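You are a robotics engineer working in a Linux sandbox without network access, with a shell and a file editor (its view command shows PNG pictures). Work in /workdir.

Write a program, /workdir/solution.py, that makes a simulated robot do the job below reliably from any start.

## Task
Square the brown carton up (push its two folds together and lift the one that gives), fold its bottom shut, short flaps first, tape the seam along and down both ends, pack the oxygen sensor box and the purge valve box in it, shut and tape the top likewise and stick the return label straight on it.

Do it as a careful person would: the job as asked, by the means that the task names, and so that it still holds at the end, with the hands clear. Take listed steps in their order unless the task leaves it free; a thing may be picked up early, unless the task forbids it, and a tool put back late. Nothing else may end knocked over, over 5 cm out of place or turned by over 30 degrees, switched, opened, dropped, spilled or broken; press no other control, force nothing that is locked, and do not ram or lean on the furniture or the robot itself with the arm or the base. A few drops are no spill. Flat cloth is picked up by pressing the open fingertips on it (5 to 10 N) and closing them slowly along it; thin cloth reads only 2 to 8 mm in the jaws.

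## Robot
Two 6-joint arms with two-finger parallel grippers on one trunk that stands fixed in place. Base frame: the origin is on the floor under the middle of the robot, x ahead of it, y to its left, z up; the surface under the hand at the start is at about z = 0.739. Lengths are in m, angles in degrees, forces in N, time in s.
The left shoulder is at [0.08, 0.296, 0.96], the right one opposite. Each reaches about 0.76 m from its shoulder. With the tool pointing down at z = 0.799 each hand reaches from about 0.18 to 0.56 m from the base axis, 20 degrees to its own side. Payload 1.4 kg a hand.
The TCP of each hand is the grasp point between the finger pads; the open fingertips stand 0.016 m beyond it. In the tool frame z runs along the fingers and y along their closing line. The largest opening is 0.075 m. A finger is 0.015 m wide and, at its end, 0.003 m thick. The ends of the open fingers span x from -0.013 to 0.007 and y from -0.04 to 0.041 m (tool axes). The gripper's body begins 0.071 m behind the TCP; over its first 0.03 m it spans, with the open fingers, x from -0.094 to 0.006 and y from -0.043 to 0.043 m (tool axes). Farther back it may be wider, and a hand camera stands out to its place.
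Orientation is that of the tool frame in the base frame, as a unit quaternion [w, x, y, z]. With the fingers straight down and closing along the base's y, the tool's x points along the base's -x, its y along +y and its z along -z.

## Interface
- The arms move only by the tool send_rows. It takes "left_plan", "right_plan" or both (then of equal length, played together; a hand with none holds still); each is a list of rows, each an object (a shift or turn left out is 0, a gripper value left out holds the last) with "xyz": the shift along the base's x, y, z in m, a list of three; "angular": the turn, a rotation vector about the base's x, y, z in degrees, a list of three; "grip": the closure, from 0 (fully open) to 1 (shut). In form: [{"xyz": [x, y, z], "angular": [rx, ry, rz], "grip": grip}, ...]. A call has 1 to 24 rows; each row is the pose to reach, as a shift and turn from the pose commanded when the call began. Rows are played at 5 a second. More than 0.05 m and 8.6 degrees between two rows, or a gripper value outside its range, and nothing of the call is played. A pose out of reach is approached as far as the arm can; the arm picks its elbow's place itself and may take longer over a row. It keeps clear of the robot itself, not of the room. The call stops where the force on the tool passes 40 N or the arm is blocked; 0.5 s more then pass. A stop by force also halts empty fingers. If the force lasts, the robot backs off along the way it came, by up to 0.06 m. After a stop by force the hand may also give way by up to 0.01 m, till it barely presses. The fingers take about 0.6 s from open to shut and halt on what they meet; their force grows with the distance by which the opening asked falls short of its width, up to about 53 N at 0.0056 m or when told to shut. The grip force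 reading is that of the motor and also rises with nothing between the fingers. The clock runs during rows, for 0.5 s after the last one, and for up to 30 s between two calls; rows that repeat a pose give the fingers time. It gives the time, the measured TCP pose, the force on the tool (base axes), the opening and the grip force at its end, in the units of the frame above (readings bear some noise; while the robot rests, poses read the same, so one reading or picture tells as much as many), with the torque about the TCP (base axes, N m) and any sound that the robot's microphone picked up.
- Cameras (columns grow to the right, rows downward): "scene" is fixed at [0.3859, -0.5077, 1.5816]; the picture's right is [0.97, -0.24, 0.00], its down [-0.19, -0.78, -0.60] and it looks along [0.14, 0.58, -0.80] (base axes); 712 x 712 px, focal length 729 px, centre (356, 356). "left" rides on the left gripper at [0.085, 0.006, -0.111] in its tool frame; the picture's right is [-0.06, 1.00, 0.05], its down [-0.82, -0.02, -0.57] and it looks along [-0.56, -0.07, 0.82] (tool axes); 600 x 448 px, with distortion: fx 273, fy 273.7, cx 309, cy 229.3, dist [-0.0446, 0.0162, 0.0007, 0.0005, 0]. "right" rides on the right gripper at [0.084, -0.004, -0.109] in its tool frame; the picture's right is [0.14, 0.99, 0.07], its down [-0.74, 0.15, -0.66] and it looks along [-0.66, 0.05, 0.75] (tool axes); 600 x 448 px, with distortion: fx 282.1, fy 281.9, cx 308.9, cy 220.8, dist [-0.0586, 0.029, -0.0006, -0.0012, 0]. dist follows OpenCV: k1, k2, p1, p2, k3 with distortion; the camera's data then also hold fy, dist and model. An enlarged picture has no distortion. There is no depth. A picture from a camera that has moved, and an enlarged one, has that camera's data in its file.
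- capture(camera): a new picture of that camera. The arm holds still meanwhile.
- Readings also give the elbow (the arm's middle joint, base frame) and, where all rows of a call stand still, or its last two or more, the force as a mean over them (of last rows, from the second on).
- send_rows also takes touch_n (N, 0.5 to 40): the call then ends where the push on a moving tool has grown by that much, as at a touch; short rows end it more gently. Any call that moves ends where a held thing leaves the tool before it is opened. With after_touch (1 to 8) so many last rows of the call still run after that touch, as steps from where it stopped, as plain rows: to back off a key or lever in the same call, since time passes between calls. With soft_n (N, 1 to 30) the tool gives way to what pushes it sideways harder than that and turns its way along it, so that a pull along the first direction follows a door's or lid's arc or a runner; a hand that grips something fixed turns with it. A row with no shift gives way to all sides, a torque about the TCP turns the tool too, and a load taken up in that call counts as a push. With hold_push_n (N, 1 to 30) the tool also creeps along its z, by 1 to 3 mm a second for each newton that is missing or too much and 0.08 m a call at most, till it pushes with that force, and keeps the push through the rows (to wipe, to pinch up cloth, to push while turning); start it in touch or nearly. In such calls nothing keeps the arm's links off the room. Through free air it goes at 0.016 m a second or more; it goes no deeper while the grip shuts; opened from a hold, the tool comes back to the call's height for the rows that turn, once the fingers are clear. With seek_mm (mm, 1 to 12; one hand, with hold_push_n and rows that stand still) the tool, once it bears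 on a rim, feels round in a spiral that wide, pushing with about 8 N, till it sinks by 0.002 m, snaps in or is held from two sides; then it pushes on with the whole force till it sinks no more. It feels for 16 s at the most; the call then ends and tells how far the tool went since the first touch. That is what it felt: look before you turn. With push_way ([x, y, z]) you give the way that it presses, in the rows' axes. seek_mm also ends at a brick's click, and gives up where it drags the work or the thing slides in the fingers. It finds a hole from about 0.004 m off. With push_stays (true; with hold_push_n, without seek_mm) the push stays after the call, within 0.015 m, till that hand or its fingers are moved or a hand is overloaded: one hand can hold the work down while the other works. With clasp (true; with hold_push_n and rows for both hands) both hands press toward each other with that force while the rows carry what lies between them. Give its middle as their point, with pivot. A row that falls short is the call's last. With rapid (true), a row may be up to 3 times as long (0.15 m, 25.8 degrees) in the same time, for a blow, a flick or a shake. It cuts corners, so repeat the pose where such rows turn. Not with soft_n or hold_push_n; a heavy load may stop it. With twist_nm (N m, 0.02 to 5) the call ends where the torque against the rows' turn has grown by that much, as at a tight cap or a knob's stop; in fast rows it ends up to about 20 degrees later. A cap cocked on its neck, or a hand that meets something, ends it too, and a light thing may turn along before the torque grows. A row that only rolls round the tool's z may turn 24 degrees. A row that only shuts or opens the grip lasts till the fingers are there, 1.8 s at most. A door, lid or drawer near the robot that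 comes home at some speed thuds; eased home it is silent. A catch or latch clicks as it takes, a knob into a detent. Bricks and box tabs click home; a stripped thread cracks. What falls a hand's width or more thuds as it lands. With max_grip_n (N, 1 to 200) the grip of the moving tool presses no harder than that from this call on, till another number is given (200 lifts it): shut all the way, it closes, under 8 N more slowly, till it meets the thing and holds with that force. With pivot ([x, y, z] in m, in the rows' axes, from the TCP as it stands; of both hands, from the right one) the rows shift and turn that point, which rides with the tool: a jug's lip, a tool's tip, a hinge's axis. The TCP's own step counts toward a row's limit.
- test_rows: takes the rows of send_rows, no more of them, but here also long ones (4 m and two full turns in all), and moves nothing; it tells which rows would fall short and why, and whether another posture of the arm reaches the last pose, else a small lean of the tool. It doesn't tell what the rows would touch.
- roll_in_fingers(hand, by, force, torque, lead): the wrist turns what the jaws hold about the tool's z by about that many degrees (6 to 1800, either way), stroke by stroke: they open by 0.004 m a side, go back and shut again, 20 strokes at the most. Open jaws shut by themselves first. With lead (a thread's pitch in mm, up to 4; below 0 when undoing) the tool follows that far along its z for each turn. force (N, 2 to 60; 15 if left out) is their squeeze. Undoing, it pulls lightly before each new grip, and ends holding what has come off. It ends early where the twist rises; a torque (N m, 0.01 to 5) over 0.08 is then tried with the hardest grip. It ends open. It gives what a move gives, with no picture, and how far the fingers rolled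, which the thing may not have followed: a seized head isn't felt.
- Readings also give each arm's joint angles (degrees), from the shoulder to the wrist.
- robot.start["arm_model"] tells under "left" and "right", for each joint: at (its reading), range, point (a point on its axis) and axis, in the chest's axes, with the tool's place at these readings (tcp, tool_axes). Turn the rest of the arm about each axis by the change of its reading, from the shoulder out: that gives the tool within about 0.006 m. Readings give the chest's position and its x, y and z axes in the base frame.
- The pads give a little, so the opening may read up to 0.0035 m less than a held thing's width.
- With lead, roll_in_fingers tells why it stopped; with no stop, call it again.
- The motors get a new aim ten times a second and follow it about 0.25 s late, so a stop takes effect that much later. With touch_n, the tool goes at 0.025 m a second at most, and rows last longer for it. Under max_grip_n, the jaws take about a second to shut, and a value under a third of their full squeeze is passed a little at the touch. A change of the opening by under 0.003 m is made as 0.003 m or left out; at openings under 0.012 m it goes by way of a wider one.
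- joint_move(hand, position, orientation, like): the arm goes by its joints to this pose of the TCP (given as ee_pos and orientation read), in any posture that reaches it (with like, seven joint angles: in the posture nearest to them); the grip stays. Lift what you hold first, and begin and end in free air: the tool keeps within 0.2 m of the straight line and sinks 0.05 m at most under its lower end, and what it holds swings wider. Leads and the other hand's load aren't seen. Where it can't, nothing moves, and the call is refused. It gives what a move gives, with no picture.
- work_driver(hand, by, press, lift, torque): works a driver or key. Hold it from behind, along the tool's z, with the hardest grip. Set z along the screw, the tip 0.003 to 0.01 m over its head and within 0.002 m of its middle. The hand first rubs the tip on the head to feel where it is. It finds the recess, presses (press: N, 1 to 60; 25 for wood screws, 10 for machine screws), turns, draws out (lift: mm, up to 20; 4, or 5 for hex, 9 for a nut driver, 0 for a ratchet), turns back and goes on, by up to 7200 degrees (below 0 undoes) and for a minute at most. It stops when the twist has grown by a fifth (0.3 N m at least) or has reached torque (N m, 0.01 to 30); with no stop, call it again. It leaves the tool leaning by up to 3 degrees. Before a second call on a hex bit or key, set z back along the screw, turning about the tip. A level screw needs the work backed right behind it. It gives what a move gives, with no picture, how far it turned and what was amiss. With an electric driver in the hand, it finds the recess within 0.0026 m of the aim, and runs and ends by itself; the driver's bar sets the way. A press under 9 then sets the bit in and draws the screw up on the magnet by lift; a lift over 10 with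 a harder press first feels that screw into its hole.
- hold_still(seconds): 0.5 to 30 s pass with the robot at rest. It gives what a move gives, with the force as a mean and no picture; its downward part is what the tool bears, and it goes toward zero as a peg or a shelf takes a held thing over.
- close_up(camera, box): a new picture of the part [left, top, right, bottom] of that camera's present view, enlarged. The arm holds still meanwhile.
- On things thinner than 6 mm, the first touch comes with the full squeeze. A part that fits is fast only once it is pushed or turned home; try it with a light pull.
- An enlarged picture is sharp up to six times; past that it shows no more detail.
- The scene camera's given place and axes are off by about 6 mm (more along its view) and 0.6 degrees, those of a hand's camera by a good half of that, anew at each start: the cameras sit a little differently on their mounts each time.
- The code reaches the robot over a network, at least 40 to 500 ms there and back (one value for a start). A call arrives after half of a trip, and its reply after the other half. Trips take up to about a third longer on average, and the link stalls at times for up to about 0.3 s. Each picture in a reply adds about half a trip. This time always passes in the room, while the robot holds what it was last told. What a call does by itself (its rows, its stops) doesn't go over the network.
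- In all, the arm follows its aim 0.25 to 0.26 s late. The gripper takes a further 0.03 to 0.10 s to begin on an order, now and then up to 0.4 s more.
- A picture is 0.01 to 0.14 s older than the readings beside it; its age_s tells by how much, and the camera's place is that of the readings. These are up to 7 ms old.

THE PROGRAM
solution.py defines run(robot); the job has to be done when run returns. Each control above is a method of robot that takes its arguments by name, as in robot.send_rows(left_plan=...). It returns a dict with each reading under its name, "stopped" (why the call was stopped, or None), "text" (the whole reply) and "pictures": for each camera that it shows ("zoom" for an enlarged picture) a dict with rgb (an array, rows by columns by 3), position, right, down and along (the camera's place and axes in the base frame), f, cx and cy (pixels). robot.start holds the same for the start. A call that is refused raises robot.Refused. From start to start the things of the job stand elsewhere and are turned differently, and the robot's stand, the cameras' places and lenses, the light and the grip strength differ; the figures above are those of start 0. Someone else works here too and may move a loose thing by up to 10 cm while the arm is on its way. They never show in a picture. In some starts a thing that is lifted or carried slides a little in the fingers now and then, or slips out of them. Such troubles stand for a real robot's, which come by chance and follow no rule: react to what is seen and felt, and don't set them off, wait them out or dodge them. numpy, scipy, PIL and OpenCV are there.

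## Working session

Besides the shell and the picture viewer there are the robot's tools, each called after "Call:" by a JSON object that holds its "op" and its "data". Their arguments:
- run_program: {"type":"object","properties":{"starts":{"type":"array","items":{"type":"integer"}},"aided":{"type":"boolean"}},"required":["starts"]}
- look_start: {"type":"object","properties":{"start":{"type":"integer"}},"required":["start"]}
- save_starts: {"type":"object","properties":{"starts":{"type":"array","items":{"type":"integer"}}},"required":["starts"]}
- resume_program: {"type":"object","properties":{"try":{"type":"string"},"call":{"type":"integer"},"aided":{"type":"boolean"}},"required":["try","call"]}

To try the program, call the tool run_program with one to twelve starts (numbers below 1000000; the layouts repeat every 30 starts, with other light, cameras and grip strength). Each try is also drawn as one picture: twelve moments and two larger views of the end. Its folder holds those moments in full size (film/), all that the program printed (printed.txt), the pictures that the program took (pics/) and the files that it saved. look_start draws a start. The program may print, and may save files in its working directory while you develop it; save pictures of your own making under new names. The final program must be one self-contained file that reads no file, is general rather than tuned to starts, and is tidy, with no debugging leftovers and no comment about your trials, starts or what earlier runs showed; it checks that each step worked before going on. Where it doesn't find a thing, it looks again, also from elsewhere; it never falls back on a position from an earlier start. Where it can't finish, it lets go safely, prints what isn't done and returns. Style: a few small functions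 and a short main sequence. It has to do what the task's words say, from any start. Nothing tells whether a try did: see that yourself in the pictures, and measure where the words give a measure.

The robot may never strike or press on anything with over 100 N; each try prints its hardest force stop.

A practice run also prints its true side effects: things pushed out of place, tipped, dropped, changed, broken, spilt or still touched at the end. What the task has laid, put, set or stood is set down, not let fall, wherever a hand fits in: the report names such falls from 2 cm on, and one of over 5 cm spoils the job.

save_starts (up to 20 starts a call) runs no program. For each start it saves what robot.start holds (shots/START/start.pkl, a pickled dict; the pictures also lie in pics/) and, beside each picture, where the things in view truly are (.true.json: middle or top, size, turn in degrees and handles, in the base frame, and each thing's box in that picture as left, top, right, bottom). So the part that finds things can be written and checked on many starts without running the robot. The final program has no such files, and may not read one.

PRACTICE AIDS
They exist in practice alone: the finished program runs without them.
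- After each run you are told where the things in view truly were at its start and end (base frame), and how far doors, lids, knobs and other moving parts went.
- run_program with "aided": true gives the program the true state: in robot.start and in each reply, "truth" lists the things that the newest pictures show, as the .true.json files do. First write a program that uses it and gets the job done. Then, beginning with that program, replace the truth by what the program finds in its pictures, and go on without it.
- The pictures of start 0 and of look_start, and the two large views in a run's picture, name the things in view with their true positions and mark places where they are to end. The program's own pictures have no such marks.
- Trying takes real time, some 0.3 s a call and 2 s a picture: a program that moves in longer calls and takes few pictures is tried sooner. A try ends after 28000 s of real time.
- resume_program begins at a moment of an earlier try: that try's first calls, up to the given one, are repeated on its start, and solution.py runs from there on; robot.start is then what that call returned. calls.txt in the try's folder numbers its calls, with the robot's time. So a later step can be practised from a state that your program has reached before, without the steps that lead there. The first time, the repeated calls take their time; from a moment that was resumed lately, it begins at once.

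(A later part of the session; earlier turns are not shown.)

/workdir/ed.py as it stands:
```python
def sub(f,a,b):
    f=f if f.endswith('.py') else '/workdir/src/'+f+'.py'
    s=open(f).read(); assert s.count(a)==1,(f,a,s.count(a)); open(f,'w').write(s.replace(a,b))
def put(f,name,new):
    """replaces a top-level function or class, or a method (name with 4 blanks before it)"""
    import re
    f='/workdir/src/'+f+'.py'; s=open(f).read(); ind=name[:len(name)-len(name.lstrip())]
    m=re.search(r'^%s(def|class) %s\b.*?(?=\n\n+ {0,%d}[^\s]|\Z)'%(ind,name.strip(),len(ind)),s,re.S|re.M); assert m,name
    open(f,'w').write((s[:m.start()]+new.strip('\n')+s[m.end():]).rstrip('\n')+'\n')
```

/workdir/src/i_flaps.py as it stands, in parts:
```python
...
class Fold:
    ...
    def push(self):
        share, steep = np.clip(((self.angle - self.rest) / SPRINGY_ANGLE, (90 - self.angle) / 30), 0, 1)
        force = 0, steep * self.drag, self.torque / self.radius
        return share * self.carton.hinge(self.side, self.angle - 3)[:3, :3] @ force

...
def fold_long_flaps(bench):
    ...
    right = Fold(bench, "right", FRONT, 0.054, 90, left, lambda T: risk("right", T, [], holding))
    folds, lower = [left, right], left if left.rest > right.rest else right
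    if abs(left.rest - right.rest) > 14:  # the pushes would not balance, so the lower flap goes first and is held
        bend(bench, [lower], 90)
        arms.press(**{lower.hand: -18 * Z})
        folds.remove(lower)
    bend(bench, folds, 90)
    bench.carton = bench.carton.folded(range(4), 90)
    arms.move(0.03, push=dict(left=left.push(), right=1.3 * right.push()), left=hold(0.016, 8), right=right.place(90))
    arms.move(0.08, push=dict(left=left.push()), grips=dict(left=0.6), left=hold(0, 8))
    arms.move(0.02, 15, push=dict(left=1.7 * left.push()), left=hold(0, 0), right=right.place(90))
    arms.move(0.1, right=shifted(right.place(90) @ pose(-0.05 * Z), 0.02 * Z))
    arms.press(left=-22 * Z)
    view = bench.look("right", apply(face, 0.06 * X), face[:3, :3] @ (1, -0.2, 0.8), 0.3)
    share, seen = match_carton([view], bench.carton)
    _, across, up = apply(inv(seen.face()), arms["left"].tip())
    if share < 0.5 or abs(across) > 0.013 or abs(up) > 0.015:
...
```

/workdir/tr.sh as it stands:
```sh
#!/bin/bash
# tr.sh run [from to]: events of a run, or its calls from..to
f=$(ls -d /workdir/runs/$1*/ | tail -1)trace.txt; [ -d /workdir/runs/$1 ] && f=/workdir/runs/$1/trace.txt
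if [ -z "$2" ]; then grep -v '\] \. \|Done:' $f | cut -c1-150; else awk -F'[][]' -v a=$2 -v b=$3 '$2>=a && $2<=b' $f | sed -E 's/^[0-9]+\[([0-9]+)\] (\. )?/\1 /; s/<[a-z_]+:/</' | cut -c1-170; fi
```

```bash
cd /workdir && grep -vE "go:|hold_ledge" runs/148_start66/trace.txt | cut -c1-140 | head -40
```

```text
2[168] STEP squaring the carton up
2[182] seen 0.82 off 1 1 1, 0 0 0 op 60 fl 1 -1 0 0 / 60 fl 1 0 0 0
2[182] cost slide_carton left 0/7 spare 10 wrist-things -18 upper-trunk 12 4.10
2[186] . slide_carton:21<square_up:107 off -1 5 -53, 0 0 -10 op 14 fl 0 -1 2 0 | -3 -1 5 F -6 4 3 ; -2 2 2 F 0 -1 1 
2[187] . slide_carton:22<square_up:107 off -4 5 -70, 0 0 -10 op 2 fl 0 0 1 0 | -16 12 -50 F 0 -1 1 ; 0 2 -8 F 1 0 2 
2[188] . slide_carton:23<square_up:107 off -38 11 -70, 0 0 19 op 2 fl 0 0 0 0 | 52 -13 3 F 7 -5 3 ; -23 21 0 F -2 -1 5 
2[189] . slide_carton:23<square_up:107 off -55 13 -70, 0 0 37 op 2 fl 0 0 0 0 | 7 4 2 F 3 -3 2 ; 1 -3 0 F -3 2 3 
2[190] . slide_carton:27<square_up:107 off -55 13 -70, 0 0 37 op 2 fl 0 0 0 0 | 13 7 2 F 3 -2 4 ; 1 -5 0 F 1 -2 4 
2[191] . slide_carton:27<square_up:107 off -56 14 -70, 0 0 37 op 2 fl 0 0 0 0 | 17 11 2 F 4 -2 3 ; 3 -8 0 F 2 -4 4 
2[192] . slide_carton:28<square_up:107 off -56 14 -70, 0 0 37 op 2 fl 0 0 0 0 | 2 -1 7 F -4 4 1 ; 0 -2 1 F -3 1 0 
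2[193] . slide_carton:30<square_up:107 off 10 21 -27, 0 0 -12 op 6 fl 0 0 0 0 | -1 0 1 F 1 -1 -2 ; 0 -2 -1 F -1 0 -1 
2[198] seen 0.98 off 0 0 1, 0 0 0 op 6 fl 0 0 0 0 / 5 fl 0 0 0 0
2[201] . slide_carton:21<square_up:107 off 0 0 -4, 0 0 0 op 2 fl 0 0 0 0 | 0 1 2 F 2 -3 2 ; -1 1 1 F 1 0 1 
2[202] . slide_carton:22<square_up:107 off -1 0 -5, 0 0 0 op 2 fl 0 0 0 0 | 0 1 0 F 2 -2 4 ; -1 1 0 F 0 1 5 
2[203] . slide_carton:23<square_up:107 off -11 -21 -5, 0 0 11 op 2 fl 0 0 0 0 | 5 6 -1 F -2 5 5 ; 0 8 0 F -1 3 5 
2[204] . slide_carton:27<square_up:107 off -13 -27 -5, 0 0 12 op 2 fl 0 0 0 0 | 5 6 -1 F -3 8 6 ; 2 9 0 F -3 4 6 
2[205] . slide_carton:27<square_up:107 off -13 -27 -5, 0 0 12 op 2 fl 0 0 0 0 | 5 6 0 F -2 5 5 ; 3 9 0 F 4 2 6 
2[206] . slide_carton:28<square_up:107 off -13 -27 -5, 0 0 12 op 2 fl 0 0 0 0 | 0 0 -1 F -3 3 0 ; 1 1 0 F 2 -1 -1 
2[207] . slide_carton:30<square_up:107 off 1 1 0, 0 0 0 op 5 fl 0 0 0 0 | 0 -2 1 F 2 -4 -2 ; 1 1 0 F -1 1 -1 
2[212] seen 0.94 off 0 0 0, 0 0 0 op 5 fl 0 0 0 0 / 5 fl 0 0 0 0
2[222] . raise_walls:86<square_up:108 off 4 -3 0, 0 0 0 op 5 fl 0 0 0 0 | -2 5 -2 F -2 0 20 ; -1 -1 -2 F -1 0 0 
2[223] . raise_walls:87<square_up:108 off 4 -3 1, 0 0 0 op 6 fl 0 0 0 0 | -2 5 -2 F -2 0 19 ; -1 6 2 F -1 -3 0 
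2[224] . raise_walls:92<square_up:108 off 5 -2 6, 0 0 0 op 9 fl 0 0 0 0 | -2 5 -2 F -2 0 20 ; -2 5 2 F 0 -4 -1 
2[225] . raise_walls:92<square_up:108 off 16 25 57, 0 0 0 op 50 fl 0 1 0 0 | -2 5 -2 F -2 0 19 ; -3 6 5 F 0 -5 2 
2[226] . raise_walls:93<square_up:108 off 62 130 52, 0 0 0 op 135 fl 0 2 0 0 | -2 6 -2 F -2 1 19 ; -2 -7 9 F -2 -9 7 
2[227] . raise_walls:94<square_up:108 off 62 130 52, 0 0 0 op 135 fl 0 2 0 0 | -2 6 -2 F -2 1 20 ; -2 -7 9 F 0 -7 7 
2[228] . raise_walls:95<square_up:108 off 39 78 77, 0 0 0 op 92 fl 0 2 0 0 | -2 5 -2 F -3 1 20 ; -1 2 -1 F 1 -3 0 
2[229] . raise_walls:99<square_up:108 off 6 0 0, 0 0 0 op 92 fl 0 2 0 0 | -1 3 -6 F 0 0 -2 ; -2 2 -1 F 1 0 0 
2[230] . raise_walls:100<square_up:108 off 6 0 0, 0 0 0 op 92 fl 0 2 0 0 | 0 -1 1 F 2 -4 -2 ; -1 1 -2 F 1 0 0 
2[235] seen 0.86 off 1 0 0, 0 0 0 op 92 fl 0 2 0 0 / 92 fl 0 0 0 0
2[235] ! Done: squaring the carton up
3[235] STEP standing it on its end
3[240] . stand_on_end:112 off -2 3 5, 1 2 -1 op 92 fl 0 2 -1 0 | -2 2 -7 F 0 0 -4 ; -2 1 -2 F 1 0 -1 
3[241] . stand_on_end:113 off -16 11 27, 6 13 0 op 92 fl 0 2 -4 0 | 1 2 3 F 0 0 -2 ; -2 1 -2 F 0 -1 -1 
3[242] . stand_on_end:114 off -87 62 93, -5 59 56 op 90 fl 0 2 -2 0 | -3 2 -8 F -3 8 -6 ; -2 1 -2 F -1 0 -1 
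3[243] . stand_on_end:115 off -22 113 48, -11 93 47 op 84 fl 0 2 0 0 | 0 0 4 F 3 -4 4 ; -2 1 -2 F 0 -1 -2 
3[244] . stand_on_end:116 off -22 113 48, -11 93 47 op 84 fl 0 2 0 0 | 0 0 4 F 2 -1 1 ; -2 1 -2 F -1 -1 -2 
3[245] . stand_on_end:117 off -22 113 48, -11 93 47 op 84 fl 0 2 0 0 | -1 1 -3 F 0 0 -1 ; -2 1 -2 F 0 0 0 
3[249] seen 0.70 off 3 0 -1, 0 0 0 op 84 fl 0 2 0 0 / 84 fl 0 4 4 0
3[249] ! Done: standing it on its end
```

```bash
cd /workdir && rm -r runs/147_start66x; ./tr.sh 147_start68 478 492 | cut -c1-135; ./tr.sh 147_start78 215 221 | cut -c1-200
```

```text
478 bend:122<169 off -1 0 0, 0 0 0 op 91 fl 32 94 41 94 | -3 0 -1 F 7 0 2 ; 2 -2 0 F -5 -2 3 
479 bend:122<169 off -1 0 0, 0 0 0 op 91 fl 40 94 49 94 | -3 0 -1 F 8 0 3 ; 2 -2 0 F -5 -3 3 
480 bend:122<169 off -1 0 0, 0 0 0 op 91 fl 47 94 56 94 | 0 1 0 F 6 2 4 ; 1 -2 1 F -6 -2 5 
481 bend:122<169 off -1 0 0, 0 0 0 op 91 fl 56 94 65 94 | 0 1 -2 F 1 1 5 ; 2 -1 0 F -5 -1 6 
482 bend:122<169 off -1 0 0, 0 0 0 op 91 fl 63 94 72 94 | 1 2 0 F 3 3 6 ; 2 -2 1 F -2 -3 8 
483 bend:122<169 off -1 0 0, 0 0 0 op 91 fl 73 94 84 94 | -3 2 -3 F 1 1 6 ; 3 -2 1 F 1 -2 8 
484 bend:122<169 off -1 0 0, 0 0 0 op 91 fl 82 94 90 94 | -3 2 -1 F -1 1 7 ; 2 -1 1 F 0 -2 7 
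485 fold_long_flaps:171<241 off -1 0 0, 0 0 0 op 91 fl 86 94 90 94 | -4 -1 -1 F 2 0 8 ; 2 -2 -2 F 2 0 7 
486 fold_long_flaps:172<241 off -1 0 0, 0 0 0 op 91 fl 86 94 90 94 | 13 9 1 F 4 2 5 ; 2 -2 -2 F 2 0 6 
487 fold_long_flaps:173<241 off -1 0 0, 0 0 0 op 91 fl 88 94 90 94 | 13 9 0 F 3 1 8 ; -1 0 -2 F 2 -2 -1 
488 fold_long_flaps:174<241 off -1 0 0, 0 0 0 op 91 fl 88 94 90 94 | 13 8 0 F 3 0 10 ; 0 0 -1 F -1 2 -2 
489 fold_long_flaps:175<241 off -1 0 0, 0 0 0 op 91 fl 88 94 90 96 | 10 9 -4 F 2 2 20 ; 0 0 -1 F 0 1 -2 
490 go:144<170 off -1 0 0, 0 0 0 op 91 fl 88 94 91 96 | 10 10 -5 F 1 3 21 ; -1 1 -3 F -3 0 -1 
491 go:144<170 off -1 0 0, 0 0 0 op 91 fl 88 94 91 96 | 10 10 -5 F 2 2 20 ; 0 0 0 F -2 -1 -1 
492 ! Trouble: the hand does not hold both long flaps down
215 roll:184<193 off 0 -3 0, 0 0 0 op 88 fl 90 93 90 96 | -5 1 -7 F 1 -1 20 ; -42 39 16 F 3 -1 -3 gun off -3 -2 -5, -72 tilt 88 rip
216 roll:184<199 off 42 -57 0, 0 0 0 op 88 fl 90 93 90 96 | -5 1 -7 F 0 0 23 ; -13 17 14 F -1 0 -4 gun off -3 -2 -7, -78 tilt 90 
217 roll:184<200 off 42 -57 0, 0 0 0 op 88 fl 90 93 90 96 | -5 1 -7 F 0 0 23 ; -2 3 1 F 2 0 -4 gun off -3 3 -6, 86 tilt 89 
218 roll:184<201 off 42 -57 0, 0 0 0 op 88 fl 90 93 90 96 | -5 1 -7 F 1 -1 22 ; -10 1 -7 F 1 0 3 gun off -3 3 -5, 85 tilt 87 snap, rip
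219 roll:184<201 off 42 -57 0, 0 0 0 op 88 fl 90 93 90 96 | -5 1 -7 F -1 0 21 ; 20 -38 -5 F 7 -5 3 gun off -2 5 -6, 76 tilt 88 
219 cost hold_beside_seam [ -0.09   0.07  16.38 -54.72 -41.85] 3.12
220 ! [220] left hand out of reach, approached as far as the arm can row 3 (row 3: the arm would meet the other arm; short by 0.027 m and 5.0 degrees)
220 hold_beside_seam:168<206 off 42 -57 0, 0 0 0 op 88 fl 90 93 90 96 | -6 3 -10 F 4 -4 13 ; 19 -37 -5 F 4 -4 3 gun off -2 5 -6, 76 tilt 88 
220 ! Trouble: out of reach
221 let_go:35 off 42 -57 0, 0 0 0 op 88 fl 90 93 90 96 | 0 0 0 F 4 -4 13 ; 1 -1 0 F -1 0 -4 gun off -2 5 -6, 76 tilt 88 
```

```bash
cd /workdir && python3 - <<'E'
from ed import *
sub('i_flaps','right=1.3 * right.push())','right=2 * right.push())')
E
sed -n 105,262p src/j_tape.py; ./tr.sh 147_start78 205 216 | cut -c1-170
```

```text
    arms.move(0.06, 20, push=dict(right=-10 * Z), right=path)
    bench.things["gun"] = shifted(frame, shift), GUN
    bench.withdraw("right")
    bench.find("gun", "right", [], 0.4)


def flip_gun(bench):
    """Lifts the gun loosely by its handle, so that it swings down, and lays it on its other side."""
    over, blocks = turned(X, 180), bench.blocks(without=["gun"])
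    stops = ((-0.1, 0, 0), (-0.05, 0.16, 0), (-0.06, 0.25, 25), (-0.06, 0.25, 55),
             (0, 0.2, 45), (0.06, 0.12, 25), (0.1, 0.04, 0), (0.1, 0, 0))
    grasps = [over @ pose(-2 * HANDLE + height * Z) @ gun_grasp(along, -lean, -1) for along, height, lean in stops]
    place = gun_place(bench, (-180, 180), lambda T: sum(risk("right", T @ over @ grasp, blocks) for grasp in grasps))
    move_gun(bench, place @ over)
    bench.take("gun", "right", bench.reach_for("gun", "right", lambda: grasps[0], 0.07, 0.2), 0.022, 12)
    path = [bench.things["gun"][0] @ grasp for grasp in grasps]
    bench.arms.move(0.08, 30, right=path)
    bench.release("right", bench.things["gun"][0] @ turned(Y, 180), 0.052)
    bench.arms.move(right=shifted(path[-1], 0.07 * Z))
    bench.find("gun", "right", [])


def right_gun(bench):
    """Sees to it that a gun that has fallen lies within reach and on its right side."""
    for _ in range(4):
        frame = bench.things["gun"][0]
        if gun_risks(bench, frame).min() > (4 if bench.homes else 40):
            drag_gun(bench)
        elif frame[2, 2] < 0:
            flip_gun(bench)
        else:
            return
    raise Failed("the tape gun does not lie so that it can be used")


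def park_gun(bench):
    """Sees to it that the gun lies out of the carton's way, and so that the hand can take it for taping."""
    right_gun(bench)
    frame = bench.things["gun"][0]
    if gun_risks(bench, frame)[0] + crowding(bench, "gun", frame, 0.02) > 0.7:
        move_gun(bench, gun_place(bench, (0, 100), lambda T: (1, 1, 0.2, 0.2) @ gun_risks(bench, T)))


def return_gun(bench):
    right_gun(bench)
    if not close_to(bench.things["gun"][0], bench.homes["gun"], 0.015, 8):
        move_gun(bench, bench.homes["gun"])
    bench.find("gun", "right", [])
    if not close_to(bench.things["gun"][0], bench.homes["gun"], 0.025, 12):
        raise Failed("the tape gun is not back in its place")


def hold_beside_seam(bench, strokes):
    """Presses the carton down with the left hand, out of the way of the right one at these poses."""
    arms, face = bench.arms, bench.carton.face()
    blocks, (middles, radii) = bench.blocks(), bench.balls("right", *strokes)
    passing = middles, radii + 0.03 * (middles[:, 2] > face[2, 3] + 0.12)

    def hold(x):
        return fingertip(apply(face, vec(x[..., 0], x[..., 1], 0.002)), leaning(*x[..., 2:].T))

    x = search(lambda x: risk("left", hold(x), blocks, passing) + 0.3 * hold(x)[:, 2, 2],
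               (-0.092, 0.05, -40, -70, -120), (0, 0.068, 50, 0, 60))
    arms.move(left=arms["left"].goal)
    arms.move(grips=dict(left=1), left=arms["left"].goal @ pose(-0.03 * Z))
    bench.go("left", shifted(hold(x), 0.02 * Z))
    arms.move(0.05, left=hold(x))
    arms.press(left=-22 * Z)


def tape_seam(bench):
    """Rolls the tape up the right end, along the seam and down the left end, and cuts it there."""
    arms, face, end, stray = bench.arms, bench.carton.face(), LONG / 2 + BOARD + ROLLER_RADIUS, np.zeros(3)

    def gun(along, up, raised):
        roller = face @ pose((along, 0, up) - stray, rot(X, 90) @ rot(Z, -raised))
        return roller @ pose(-ROLLER) @ bench.loads["right"][1]

    def roll(push_along, push_up, *places):
        arms.move(0.05, push=dict(right=face[:3, :3] @ (push_along, 0, push_up)),
                  right=[gun(*place) for place in places] or [arms["right"].goal] * 2)
        stray[1] = 0.6 * stray[1] + 0.6 * (apply(inv(face), arms["right"].tip())[1] + 0.003)
        return "rip" in arms.reply.get("heard", "")

    bench.go("right", gun(end + 0.025, -0.05, 100))
    hold_gun(bench, true_grasp(View(arms, "right"), bench.loads["right"][1]))
    roll(0, 0, (end + 0.015, -0.05, 100))
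    begun = any([roll(0, 0, (end, -0.05, 100)), roll(-7, 0)]) or roll(-8.5, 0)
    if not (roll(-7.5, 0.6, (end, -0.008, 100)) or begun):
        raise Failed("the tape does not take")
    slid = end - apply(inv(face), arms["right"].tip())[0]
    if slid > 0.007:
        bench.carton = bench.carton.moved(bench.carton.frame @ pose(-1.2 * slid * X))
        face = bench.carton.face()
    roll(-1, 0.3)
    roll(-0.3, 0, (end - 0.002, 0.004, 95), (end - 0.012, 0.014, 90), (end - 0.024, 0.014, 85))
    if not any([roll(0, -8), roll(-0.5, -8, (0.06, ROLLER_RADIUS, 80))]):
        raise Failed("the tape does not take on the seam")
    seam = (0, ROLLER_RADIUS, 80), (-0.06, ROLLER_RADIUS, 78), (0.024 - end, ROLLER_RADIUS, 75)
    corner = (0.01 - end, ROLLER_RADIUS, 55), (-0.002 - end, 0.002, 40), (-end, -0.012, 35)
    tail, cut = (-end, -0.05, 35), (-end, -0.047, 58)
    hold_beside_seam(bench, [gun(*place) for place in (*seam, *corner, tail, cut)])
    for place in seam:
        roll(-0.5, -8, place)
    roll(0, -0.5)
    roll(0, 0, *corner)
    roll(7, 0)
    roll(7, -0.5, tail)
    roll(3.5, 0, cut)
    roll(0, 0, (-end - 0.025, -0.047, 50))
    bench.withdraw("left")
    roll(0, 0, (-end - 0.03, 0.04, 50))


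def seam_is_taped(bench):
    """Looks from both ends, and then from above, for a strip that is redder than the card beside it, or shines."""
    face, downs = bench.carton.face(), (-0.015, -0.025, -0.035)
    spots = np.array([(x, 0, 0) for x in np.linspace(-0.11, 0.11, 12)]
                     + [(end * (LONG / 2 + BOARD), 0, z) for end in (-1, 1) for z in downs])
    points = apply(face, spots[:, None] + vec(0, (-0.008, 0, 0.008, -0.05, -0.04, 0.04, 0.05), 0))
    taped = np.zeros(len(spots), bool)
    for along, steep in ((0.12, 0.7), (0, 2.5)):
        for hand, side in SIDE.items():
            view = bench.look(hand, apply(face, (-along * side, 0, -0.03)), face[:3, :3] @ (-side, 0, steep), 0.25)
            pixels = view.pixels(points)
            tones = np.log(sample(cv2.GaussianBlur(view.rgb, (0, 0), 1.5), pixels) + 6.0)
            red, green, blue = (np.median(tones[:, :3], 1) - np.median(tones[:, 3:], 1)).T
            shown = (sample(view.hidden, pixels[:, 1], 1) == 0) & (side * spots[:, 0] < LONG / 2)
            taped |= shown & ((red - green > 0.06) | (blue > 0.15))
        if taped.all():
            return True
    return False


def shut_and_tape(bench):
    park_gun(bench)
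    fold_long_flaps(bench)
    take_gun(bench, lambda frame: 0)
    tape_seam(bench)
    put_gun(bench, bench.things["gun"][0])
    bench.see_carton()
    if not (bench.carton.is_shut() and seam_is_taped(bench)):
        raise Failed("the seam is not taped from end to end")
    bench.carton = bench.carton.folded(range(4), 90)
205 found gun 0.82 gun off -2 -1 2, 0 tilt 0
206 reach_for:223<69 off 0 -3 0, 0 0 0 op 88 fl 90 93 90 96 | -5 1 -7 F 1 -1 22 ; -1 2 0 F 0 0 1 
207 take:229<71 off 0 -3 0, 0 0 0 op 88 fl 90 93 90 96 | -5 1 -7 F 1 0 21 ; -1 1 -2 F 0 1 1 gun off -1 0 4, -1 tilt 0 
208 take_gun:73<242 off 0 -3 0, 0 0 0 op 88 fl 90 93 90 96 | -5 1 -7 F 0 0 22 ; 1 -2 4 F 0 0 -6 gun off -3 -1 4, -1 tilt 1 
209 go:144<189 off 0 -3 0, 0 0 0 op 88 fl 90 93 90 96 | -5 1 -7 F 0 0 22 ; -13 -55 11 F 2 -2 -3 gun off -3 -2 3, -36 tilt 70 
210 go:144<189 off 0 -3 0, 0 0 0 op 88 fl 90 93 90 96 | -5 1 -7 F 0 -1 23 ; 3 1 4 F -1 0 -5 gun off -4 2 3, -81 tilt 90 
212 roll:184<191 off 0 -3 0, 0 0 0 op 88 fl 90 93 90 96 | -5 1 -7 F 0 1 22 ; 5 1 4 F 3 -1 -3 gun off -3 0 -5, -81 tilt 90 
213 roll:184<192 off 0 -3 0, 0 0 0 op 88 fl 90 93 90 96 | -5 1 -7 F 0 -1 23 ; 4 -1 4 F 2 -1 -4 gun off -3 0 -5, -81 tilt 90 
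214 roll:184<192 off 0 -3 0, 0 0 0 op 88 fl 90 93 90 96 | -5 1 -7 F -1 0 22 ; 3 -1 3 F 6 -7 -3 gun off -3 0 -5, -81 tilt 90 rip
215 roll:184<193 off 0 -3 0, 0 0 0 op 88 fl 90 93 90 96 | -5 1 -7 F 1 -1 20 ; -42 39 16 F 3 -1 -3 gun off -3 -2 -5, -72 tilt 88 rip
216 roll:184<199 off 42 -57 0, 0 0 0 op 88 fl 90 93 90 96 | -5 1 -7 F 0 0 23 ; -13 17 14 F -1 0 -4 gun off -3 -2 -7, -78 tilt 90 
```

```bash
cd /workdir && grep -E "roll:" runs/147_start79/trace.txt | head -20 | sed -E 's/ op [0-9]+ fl [-0-9 ]+\|/|/' | cut -c1-150; echo; grep -E "roll:" runs/147_start78/trace.txt | sed -n 9,28p | sed -E 's/ op [0-9]+ fl [-0-9 ]+\|/|/' | cut -c1-150; ls runs/147_start79/view_2[56]*; cat tmp/vw.py
```

```text
5[216] . roll:184<tape_seam:191 off -1 -3 0, 0 0 0| -4 3 -8 F -1 0 23 ; 0 0 0 F 2 -1 -7 gun off -1 -1 -7, -80 tilt 88 
5[217] . roll:184<tape_seam:192 off -1 -3 0, 0 0 0| -4 3 -8 F -1 1 23 ; 4 -1 3 F 4 -1 -3 gun off -1 0 -7, -81 tilt 89 
5[218] . roll:184<tape_seam:192 off -1 -3 0, 0 0 0| -4 3 -8 F -1 0 22 ; 4 -1 3 F 6 -7 -3 gun off -1 0 -6, -81 tilt 89 rip
5[219] . roll:184<tape_seam:193 off -2 -3 0, 0 0 0| -4 3 -8 F -1 0 21 ; 0 0 -1 F 5 -4 -6 gun off -2 2 -5, -80 tilt 88 rip
5[220] . roll:184<tape_seam:199 off -1 -3 0, 0 0 0| -4 3 -8 F 0 0 21 ; -1 0 2 F -3 0 -7 gun off -2 3 -5, -80 tilt 88 
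5[221] . roll:184<tape_seam:200 off -1 -3 0, 0 0 0| -4 3 -8 F 0 0 20 ; 1 3 5 F 4 -1 -2 gun off -1 1 -8, 85 tilt 89 
5[222] . roll:184<tape_seam:201 off -1 -3 0, 0 0 0| -4 3 -8 F 0 0 20 ; -7 1 -5 F 3 0 4 gun off -1 1 -7, 85 tilt 87 rip
5[223] . roll:184<tape_seam:201 off -1 -3 0, 0 0 0| -4 3 -8 F 0 1 21 ; -1 -2 -4 F 2 0 5 gun off -2 2 -7, 80 tilt 88 rip
5[229] . roll:184<tape_seam:208 off -2 -3 0, 0 0 0| -5 1 -7 F -1 0 22 ; -1 -3 -4 F 2 0 5 gun off -3 2 -8, 80 tilt 88 rip
5[230] . roll:184<tape_seam:208 off -2 -3 0, 0 0 0| -4 1 -7 F -1 0 23 ; -2 -3 -5 F 2 0 4 gun off -3 2 -7, 78 tilt 87 rip
5[231] . roll:184<tape_seam:208 off -2 -3 0, 0 0 0| -4 1 -7 F -2 1 22 ; -1 -5 -5 F 0 -3 2 gun off -3 2 -7, 74 tilt 87 rip, rip
5[232] . roll:184<tape_seam:209 off -2 -3 0, 0 0 0| -5 1 -7 F 0 1 23 ; -1 -2 -3 F -2 -3 -7 gun off -3 1 -7, 74 tilt 88 
5[233] . roll:184<tape_seam:210 off -2 -3 0, 0 0 0| -5 1 -7 F 0 0 22 ; -1 1 2 F 0 0 -2 gun off -1 5 -6, 36 tilt 89 
5[234] . roll:184<tape_seam:211 off 3 -3 0, 0 0 2| -4 1 -7 F -2 1 23 ; 6 -26 18 F -2 3 -2 gun off -2 5 -5, 30 tilt 88 rip
5[235] . roll:184<tape_seam:212 off 3 -3 0, 0 0 2| -4 1 -7 F -1 0 21 ; 17 -66 54 F -1 0 5 gun off 2 7 -6, 21 tilt 88 snap
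5[236] . roll:184<tape_seam:213 off 3 -3 0, 0 0 2| -4 1 -7 F -2 0 22 ; 34 -38 52 F 0 -1 2 gun off -1 8 -7, 50 tilt 93 rip
5[237] . roll:184<tape_seam:214 off 3 -3 0, 0 0 2| -4 1 -7 F 0 0 23 ; 2 3 8 F 0 -1 -4 gun off -3 4 -6, 50 tilt 89 
5[241] . roll:184<tape_seam:216 off 3 -3 0, 0 0 2| 0 1 0 F 0 0 -2 ; 0 -2 2 F 1 0 -6 gun off -2 5 -6, 49 tilt 88 
5[306] . roll:184<tape_seam:191 off 3 1 0, 0 0 0| -6 1 -8 F -1 1 22 ; 0 0 2 F 5 -2 -4 gun off 0 0 -5, -80 tilt 88 
5[307] . roll:184<tape_seam:192 off 3 1 0, 0 0 0| -6 1 -8 F -1 0 22 ; 3 -1 3 F 6 -2 -4 gun off 0 0 -6, -80 tilt 89 

5[287] . roll:184<tape_seam:191 off 3 -1 0, 0 0 0| -7 3 -7 F 1 -2 22 ; 1 1 2 F 2 -1 -5 gun off -2 0 -6, -80 tilt 89 
5[288] . roll:184<tape_seam:192 off 3 -1 0, 0 0 0| -7 3 -7 F 1 -1 22 ; 4 -2 4 F 3 -2 -5 gun off -3 0 -6, -81 tilt 89 rip
5[289] . roll:184<tape_seam:192 off 3 -1 0, 0 0 0| -7 4 -7 F 0 0 22 ; 3 -2 4 F 9 -8 -3 gun off -4 0 -6, -81 tilt 89 
5[290] . roll:184<tape_seam:193 off 3 -1 0, 0 0 0| -7 4 -7 F 1 -2 20 ; 0 3 7 F 3 -5 -3 gun off -4 0 -6, -79 tilt 89 rip, rip
5[291] . roll:184<tape_seam:199 off 3 -1 0, 0 0 0| -6 3 -7 F 0 0 22 ; -10 16 14 F 2 -1 -2 gun off -3 -3 -7, -78 tilt 89 
5[292] . roll:184<tape_seam:200 off 3 -1 0, 0 0 0| -6 3 -7 F 0 -1 22 ; -3 1 3 F 3 0 -3 gun off -3 2 -7, 85 tilt 89 
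5[293] . roll:184<tape_seam:201 off 3 -1 0, 0 0 0| -6 3 -7 F 1 -2 23 ; -11 1 -6 F 2 -1 6 gun off -2 3 -6, 85 tilt 87 
5[294] . roll:184<tape_seam:201 off 3 -1 0, 0 0 0| -6 4 -7 F 2 -1 21 ; -1 -3 -5 F 2 -1 5 gun off -3 3 -6, 80 tilt 88 rip
5[300] . roll:184<tape_seam:208 off 3 -1 0, 0 0 0| -4 2 -5 F 1 -1 21 ; -1 -4 -5 F 0 -1 2 gun off -4 3 -6, 80 tilt 88 rip
5[301] . roll:184<tape_seam:208 off 3 -1 0, 0 0 0| -4 2 -5 F 1 0 21 ; -2 -5 -5 F 0 -2 3 gun off -3 4 -6, 77 tilt 87 rip
5[302] . roll:184<tape_seam:208 off 3 -1 0, 0 0 0| -4 2 -5 F 0 1 22 ; 2 -7 -5 F 0 -3 1 gun off -3 4 -6, 74 tilt 87 rip, rip
5[303] . roll:184<tape_seam:209 off 3 -1 0, 0 0 0| -4 2 -5 F 0 0 22 ; -2 -5 -6 F -1 -3 -7 gun off -4 4 -7, 75 tilt 87 
5[304] . roll:184<tape_seam:210 off 3 -1 0, 0 0 0| -4 2 -5 F 0 -1 23 ; 1 2 1 F 1 0 -3 gun off -1 7 -6, 36 tilt 89 
5[305] . roll:184<tape_seam:211 off 11 -1 0, 0 0 3| -3 1 -3 F 2 -2 22 ; 8 -10 12 F -3 4 -1 gun off -2 6 -5, 32 tilt 89 rip
5[306] . roll:184<tape_seam:212 off 11 -1 0, 0 0 3| -3 1 -4 F 1 -1 22 ; 17 -70 52 F 0 1 5 gun off 3 9 -6, 20 tilt 87 snap
5[307] . roll:184<tape_seam:213 off 11 -1 0, 0 0 3| -3 1 -4 F -1 0 22 ; 32 -39 50 F 0 1 3 gun off -1 10 -6, 50 tilt 93 rip
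5[308] . roll:184<tape_seam:214 off 11 -1 0, 0 0 3| -3 1 -4 F 1 0 21 ; 2 2 8 F 0 -2 -4 gun off -2 6 -5, 50 tilt 90 rip
5[312] . roll:184<tape_seam:216 off 11 -1 0, 0 0 3| -3 0 2 F 1 0 -1 ; 2 -3 4 F 0 -1 -6 gun off -2 7 -6, 49 tilt 89 
5[378] . roll:184<tape_seam:191 off 4 -1 0, 0 0 0| -5 1 -8 F -2 1 22 ; 2 0 3 F 4 -2 -4 gun off -3 0 -5, -80 tilt 89 
5[379] . roll:184<tape_seam:192 off 4 -1 0, 0 0 0| -5 1 -8 F -2 0 21 ; 3 -1 2 F 5 -1 -3 gun off -3 1 -5, -80 tilt 89 
runs/147_start79/view_252.pkl
runs/147_start79/view_253.pkl
runs/147_start79/view_255.pkl
runs/147_start79/view_258.pkl
runs/147_start79/view_26.pkl
runs/147_start79/view_260.pkl
runs/147_start79/view_263.pkl
import sys,pickle,json,glob; sys.path.insert(0,'/workdir')
import harness,dev; harness.load(globals())
def view(run,n):
    d,B,t=pickle.load(open(f'/workdir/runs/{run}/view_{n}.pkl','rb')); v=View.__new__(View); v.table_hue=0.0; v.__dict__.update(d); v.maps={}; v.tones=np.log(cv2.GaussianBlur(v.rgb,(0,0),0.7).astype(np.float32)+60)
    return v,Carton(**B['carton']),B,t
def show(ims,cols=2): cv2.imwrite('/workdir/tmp/s.png',np.vstack([np.hstack(ims[i:i+cols]) for i in range(0,len(ims),cols)])[:,:,::-1])
```

```bash
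cd /workdir && ls && wc -l src/*.py && cat src/j_tape.py
```

```text
__pycache__
addlay.py
build.sh
cache
costs.py
dev.py
dry.py
dry.sh
ed.py
exp.py
full.py
go.sh
gy.py
harness.py
lg.py
mkstep.py
off.py
op.sh
pics
plan.py
runs
seen.py
sheet.py
shots
solution.py
src
start0
tmp
tr.sh
v.sh
whole.py
wy.py
xp.py
   146 src/a_geom.py
   242 src/b_arm.py
    69 src/c2_shapes.py
   141 src/c_camera.py
    99 src/e2_find.py
   118 src/e_fit.py
   109 src/f_plan.py
   101 src/g2_room.py
   242 src/g_bench.py
   111 src/h0_open.py
   135 src/h_turn.py
   180 src/i_flaps.py
   248 src/j_tape.py
   115 src/k_pack.py
    92 src/l_label.py
    77 src/m_main.py
  2225 total


# -------------------------------------------------------------------- taping

HANDLE, ROLLER, ROLLER_RADIUS = -0.0175 * Y, vec(0.1425, -0.051, 0), 0.012
GUN_BALLS = np.array([(0.04 + 0.026 * cosd(a), 0.009 + 0.026 * sind(a), 0, 0.032) for a in range(0, 360, 60)]
                     + [(x, -0.0175, 0, 0.02) for x in (-0.135, -0.1, -0.065)]
                     + [(0.105, -0.03, 0, 0.028), (0.1425, -0.051, 0.014, 0.013), (0.1425, -0.051, -0.014, 0.013)])
HUB, HUB_RADII = vec(0.0377, 0.0074, 0.0215), vec(0.0366, 0.0534)


def gun_grasp(along, lean, camera_way):
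    """A pose of the hand on the gun's handle, with its camera toward the roller (1) or away from it (-1)."""
    return fingertip(HANDLE + (along, 0, -0.016), rot(Y, -lean) @ aim(-Z, camera_way * X))


def gun_grasps(frame):
    """Ways to take the gun from the side that is up; the first one is that for taping."""
    side_up = np.eye(4) if np.all(frame[..., 2, 2] > 0) else pose(2 * HANDLE - 0.025 * X, rot(X, 180))
    ways = (-0.032, 5.7, 1), (-0.048, 31, -1), (-0.055, -20, 1), (-0.068, 6, -1)
    return [side_up @ gun_grasp(*way) for way in ways]


def gun_risks(bench, frame):
    """For each of the grasps: 0 where the hand can take the gun so."""
    blocks = bench.blocks(without=["gun"])
    return np.array([sum(risk("right", shifted(frame @ grasp, up * Z), blocks, None, 0.05) for up in (0, 0.07))
                     for grasp in gun_grasps(frame)])


def true_grasp(view, grasp):
    """How the hand holds the gun, going by the dark ring round its hub and by the rim of its tape roll."""
    spokes = HUB + (rot(Z, np.arange(0, 360, 5)) @ X)[:, None] * np.arange(0.01, 0.085, 0.00025)[:, None]
    x, rows = np.zeros(4), np.arange(len(spokes))

    def gun(x):
        return view.tool @ pose(x[:3], rot(Y, x[3])) @ inv(grasp)

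    def misses(x):
        eye = pose(-HUB) @ inv(gun(x)) @ view.frame
        rays = view.bearings(marks) @ eye[:3, :3].T
        return 3000 * (length(eye[:3, 3] - rays * eye[2, 3] / rays[:, 2:]).reshape(-1, 2) - HUB_RADII).ravel()

    for _ in range(4):
        pixels = view.pixels(apply(gun(x), spokes))
        tones = sample(view.tones, pixels, np.nan)
        darkness = np.nan_to_num(np.minimum(tones[:, :-16], tones[:, 16:]) - tones[:, 8:-8])[..., 0]
        ring, change = darkness.argmax(1), np.nan_to_num(length(tones[:, 11:-5] - tones[:, 5:-11]))
        rim = (change * (abs(np.arange(change.shape[1]) - ring[:, None] - 65) < 20)).argmax(1)
        marks = np.stack([pixels[rows, ring + 8], pixels[rows, rim + 8]], 1)[darkness.max(1) > 0.4 * darkness.max()]
        x = fit(misses, np.zeros(4), (0.01, 0.003, 0.01, 10), (10, 3, 1), x)
    if np.sum(abs(misses(x)) < 2) < 25:
        raise Failed("the tape gun has turned in the hand")
    return inv(gun(x)) @ view.tool


def hold_gun(bench, grasp):
    bench.loads["right"] = "gun", grasp
    bench.arms["right"].carry(4.4, apply(inv(grasp), 0.02 * X), apply(inv(grasp), ROLLER),
                              np.c_[apply(inv(grasp), GUN_BALLS[:, :3]), GUN_BALLS[:, 3]])


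def take_gun(bench, choose):
    """`choose` tells the number of the grasp for the frame in which the gun lies."""
    def plan():
        frame = bench.things["gun"][0]
        return gun_grasps(frame)[choose(frame)]

    grasp = bench.reach_for("gun", "right", plan, 0.07, 0.2)
    bench.homes.setdefault("gun", bench.things["gun"][0])
    bench.take("gun", "right", grasp, 0.022, 200)
    hold_gun(bench, grasp)
    bench.arms.move(0.1, right=shifted(bench.arms["right"].goal, 0.04 * Z))


def put_gun(bench, place):
    grasp = bench.loads["right"][1]
    bench.go("right", shifted(place @ grasp, 0.05 * Z))
    if grasp[0, 0] > 0 > grasp[2, 2]:
        with suppress(Failed):
            grasp = true_grasp(View(bench.arms, "right"), grasp)
    bench.arms.move(0.06, right=[shifted(place @ grasp, 0.03 * Z), place @ grasp])
    bench.release("right", place, 0.052)
    bench.arms.move(right=shifted(place @ grasp, 0.07 * Z))


def move_gun(bench, place):
    take_gun(bench, lambda frame: np.argmin(gun_risks(bench, frame) + gun_risks(bench, place) + (0, 0, 0.3, 0.3)))
    put_gun(bench, place)


def gun_place(bench, headings, awkward):
    return free_place(bench, "gun", 0.035, (0.25, -0.78, min(headings)), (0.55, -0.42, max(headings)), awkward)


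def drag_gun(bench):
    """Draws the gun, with a fingertip on its hub, to where the hand can take it."""
    arms, frame = bench.arms, bench.things["gun"][0]
    shift = gun_place(bench, [heading(frame[:3, 0])], lambda T: gun_risks(bench, T).min(0))[:3, 3] - frame[:3, 3]
    points = [apply(frame, 0.02 * X) + GUN[2] * Z + share * shift for share in (0, 0.5, 1)]
    path = plan_stroke("right", points, [(bench.blocks(without=["gun"]),)] * 3, lambda T, k: 1 + T[:, 2, 2], 25)
    bench.go("right", shifted(path[0], 0.03 * Z), 1)
    arms.move(0.05, right=path[0])
    arms.press(right=-10 * Z)
    arms.move(0.06, 20, push=dict(right=-10 * Z), right=path)
    bench.things["gun"] = shifted(frame, shift), GUN
    bench.withdraw("right")
    bench.find("gun", "right", [], 0.4)


def flip_gun(bench):
    """Lifts the gun loosely by its handle, so that it swings down, and lays it on its other side."""
    over, blocks = turned(X, 180), bench.blocks(without=["gun"])
    stops = ((-0.1, 0, 0), (-0.05, 0.16, 0), (-0.06, 0.25, 25), (-0.06, 0.25, 55),
             (0, 0.2, 45), (0.06, 0.12, 25), (0.1, 0.04, 0), (0.1, 0, 0))
    grasps = [over @ pose(-2 * HANDLE + height * Z) @ gun_grasp(along, -lean, -1) for along, height, lean in stops]
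    place = gun_place(bench, (-180, 180), lambda T: sum(risk("right", T @ over @ grasp, blocks) for grasp in grasps))
    move_gun(bench, place @ over)
    bench.take("gun", "right", bench.reach_for("gun", "right", lambda: grasps[0], 0.07, 0.2), 0.022, 12)
    path = [bench.things["gun"][0] @ grasp for grasp in grasps]
    bench.arms.move(0.08, 30, right=path)
    bench.release("right", bench.things["gun"][0] @ turned(Y, 180), 0.052)
    bench.arms.move(right=shifted(path[-1], 0.07 * Z))
    bench.find("gun", "right", [])


def right_gun(bench):
    """Sees to it that a gun that has fallen lies within reach and on its right side."""
    for _ in range(4):
        frame = bench.things["gun"][0]
        if gun_risks(bench, frame).min() > (4 if bench.homes else 40):
            drag_gun(bench)
        elif frame[2, 2] < 0:
            flip_gun(bench)
        else:
            return
    raise Failed("the tape gun does not lie so that it can be used")


def park_gun(bench):
    """Sees to it that the gun lies out of the carton's way, and so that the hand can take it for taping."""
    right_gun(bench)
    frame = bench.things["gun"][0]
    if gun_risks(bench, frame)[0] + crowding(bench, "gun", frame, 0.02) > 0.7:
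        move_gun(bench, gun_place(bench, (0, 100), lambda T: (1, 1, 0.2, 0.2) @ gun_risks(bench, T)))


def return_gun(bench):
    right_gun(bench)
    if not close_to(bench.things["gun"][0], bench.homes["gun"], 0.015, 8):
        move_gun(bench, bench.homes["gun"])
    bench.find("gun", "right", [])
    if not close_to(bench.things["gun"][0], bench.homes["gun"], 0.025, 12):
        raise Failed("the tape gun is not back in its place")


def hold_beside_seam(bench, strokes):
    """Presses the carton down with the left hand, out of the way of the right one at these poses."""
    arms, face = bench.arms, bench.carton.face()
    blocks, (middles, radii) = bench.blocks(), bench.balls("right", *strokes)
    passing = middles, radii + 0.03 * (middles[:, 2] > face[2, 3] + 0.12)

    def hold(x):
        return fingertip(apply(face, vec(x[..., 0], x[..., 1], 0.002)), leaning(*x[..., 2:].T))

    x = search(lambda x: risk("left", hold(x), blocks, passing) + 0.3 * hold(x)[:, 2, 2],
               (-0.092, 0.05, -40, -70, -120), (0, 0.068, 50, 0, 60))
    arms.move(left=arms["left"].goal)
    arms.move(grips=dict(left=1), left=arms["left"].goal @ pose(-0.03 * Z))
    bench.go("left", shifted(hold(x), 0.02 * Z))
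    arms.move(0.05, left=hold(x))
    arms.press(left=-22 * Z)


def tape_seam(bench):
    """Rolls the tape up the right end, along the seam and down the left end, and cuts it there."""
    arms, face, end, stray = bench.arms, bench.carton.face(), LONG / 2 + BOARD + ROLLER_RADIUS, np.zeros(3)

    def gun(along, up, raised):
        roller = face @ pose((along, 0, up) - stray, rot(X, 90) @ rot(Z, -raised))
        return roller @ pose(-ROLLER) @ bench.loads["right"][1]

    def roll(push_along, push_up, *places):
        arms.move(0.05, push=dict(right=face[:3, :3] @ (push_along, 0, push_up)),
                  right=[gun(*place) for place in places] or [arms["right"].goal] * 2)
        stray[1] = 0.6 * stray[1] + 0.6 * (apply(inv(face), arms["right"].tip())[1] + 0.003)
        return "rip" in arms.reply.get("heard", "")

    bench.go("right", gun(end + 0.025, -0.05, 100))
    hold_gun(bench, true_grasp(View(arms, "right"), bench.loads["right"][1]))
    roll(0, 0, (end + 0.015, -0.05, 100))
    begun = any([roll(0, 0, (end, -0.05, 100)), roll(-7, 0)]) or roll(-8.5, 0)
    if not (roll(-7.5, 0.6, (end, -0.008, 100)) or begun):
        raise Failed("the tape does not take")
    slid = end - apply(inv(face), arms["right"].tip())[0]
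    if slid > 0.007:
        bench.carton = bench.carton.moved(bench.carton.frame @ pose(-1.2 * slid * X))
        face = bench.carton.face()
    roll(-1, 0.3)
    roll(-0.3, 0, (end - 0.002, 0.004, 95), (end - 0.012, 0.014, 90), (end - 0.024, 0.014, 85))
    if not any([roll(0, -8), roll(-0.5, -8, (0.06, ROLLER_RADIUS, 80))]):
        raise Failed("the tape does not take on the seam")
    seam = (0, ROLLER_RADIUS, 80), (-0.06, ROLLER_RADIUS, 78), (0.024 - end, ROLLER_RADIUS, 75)
    corner = (0.01 - end, ROLLER_RADIUS, 55), (-0.002 - end, 0.002, 40), (-end, -0.012, 35)
    tail, cut = (-end, -0.05, 35), (-end, -0.047, 58)
    hold_beside_seam(bench, [gun(*place) for place in (*seam, *corner, tail, cut)])
    for place in seam:
        roll(-0.5, -8, place)
    roll(0, -0.5)
    roll(0, 0, *corner)
    roll(7, 0)
    roll(7, -0.5, tail)
    roll(3.5, 0, cut)
    roll(0, 0, (-end - 0.025, -0.047, 50))
    bench.withdraw("left")
    roll(0, 0, (-end - 0.03, 0.04, 50))


def seam_is_taped(bench):
    """Looks from both ends, and then from above, for a strip that is redder than the card beside it, or shines."""
    face, downs = bench.carton.face(), (-0.015, -0.025, -0.035)
    spots = np.array([(x, 0, 0) for x in np.linspace(-0.11, 0.11, 12)]
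                     + [(end * (LONG / 2 + BOARD), 0, z) for end in (-1, 1) for z in downs])
    points = apply(face, spots[:, None] + vec(0, (-0.008, 0, 0.008, -0.05, -0.04, 0.04, 0.05), 0))
    taped = np.zeros(len(spots), bool)
    for along, steep in ((0.12, 0.7), (0, 2.5)):
        for hand, side in SIDE.items():
            view = bench.look(hand, apply(face, (-along * side, 0, -0.03)), face[:3, :3] @ (-side, 0, steep), 0.25)
            pixels = view.pixels(points)
            tones = np.log(sample(cv2.GaussianBlur(view.rgb, (0, 0), 1.5), pixels) + 6.0)
            red, green, blue = (np.median(tones[:, :3], 1) - np.median(tones[:, 3:], 1)).T
            shown = (sample(view.hidden, pixels[:, 1], 1) == 0) & (side * spots[:, 0] < LONG / 2)
            taped |= shown & ((red - green > 0.06) | (blue > 0.15))
        if taped.all():
            return True
    return False


def shut_and_tape(bench):
    park_gun(bench)
    fold_long_flaps(bench)
    take_gun(bench, lambda frame: 0)
    tape_seam(bench)
    put_gun(bench, bench.things["gun"][0])
    bench.see_carton()
    if not (bench.carton.is_shut() and seam_is_taped(bench)):
        raise Failed("the seam is not taped from end to end")
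    bench.carton = bench.carton.folded(range(4), 90)
```

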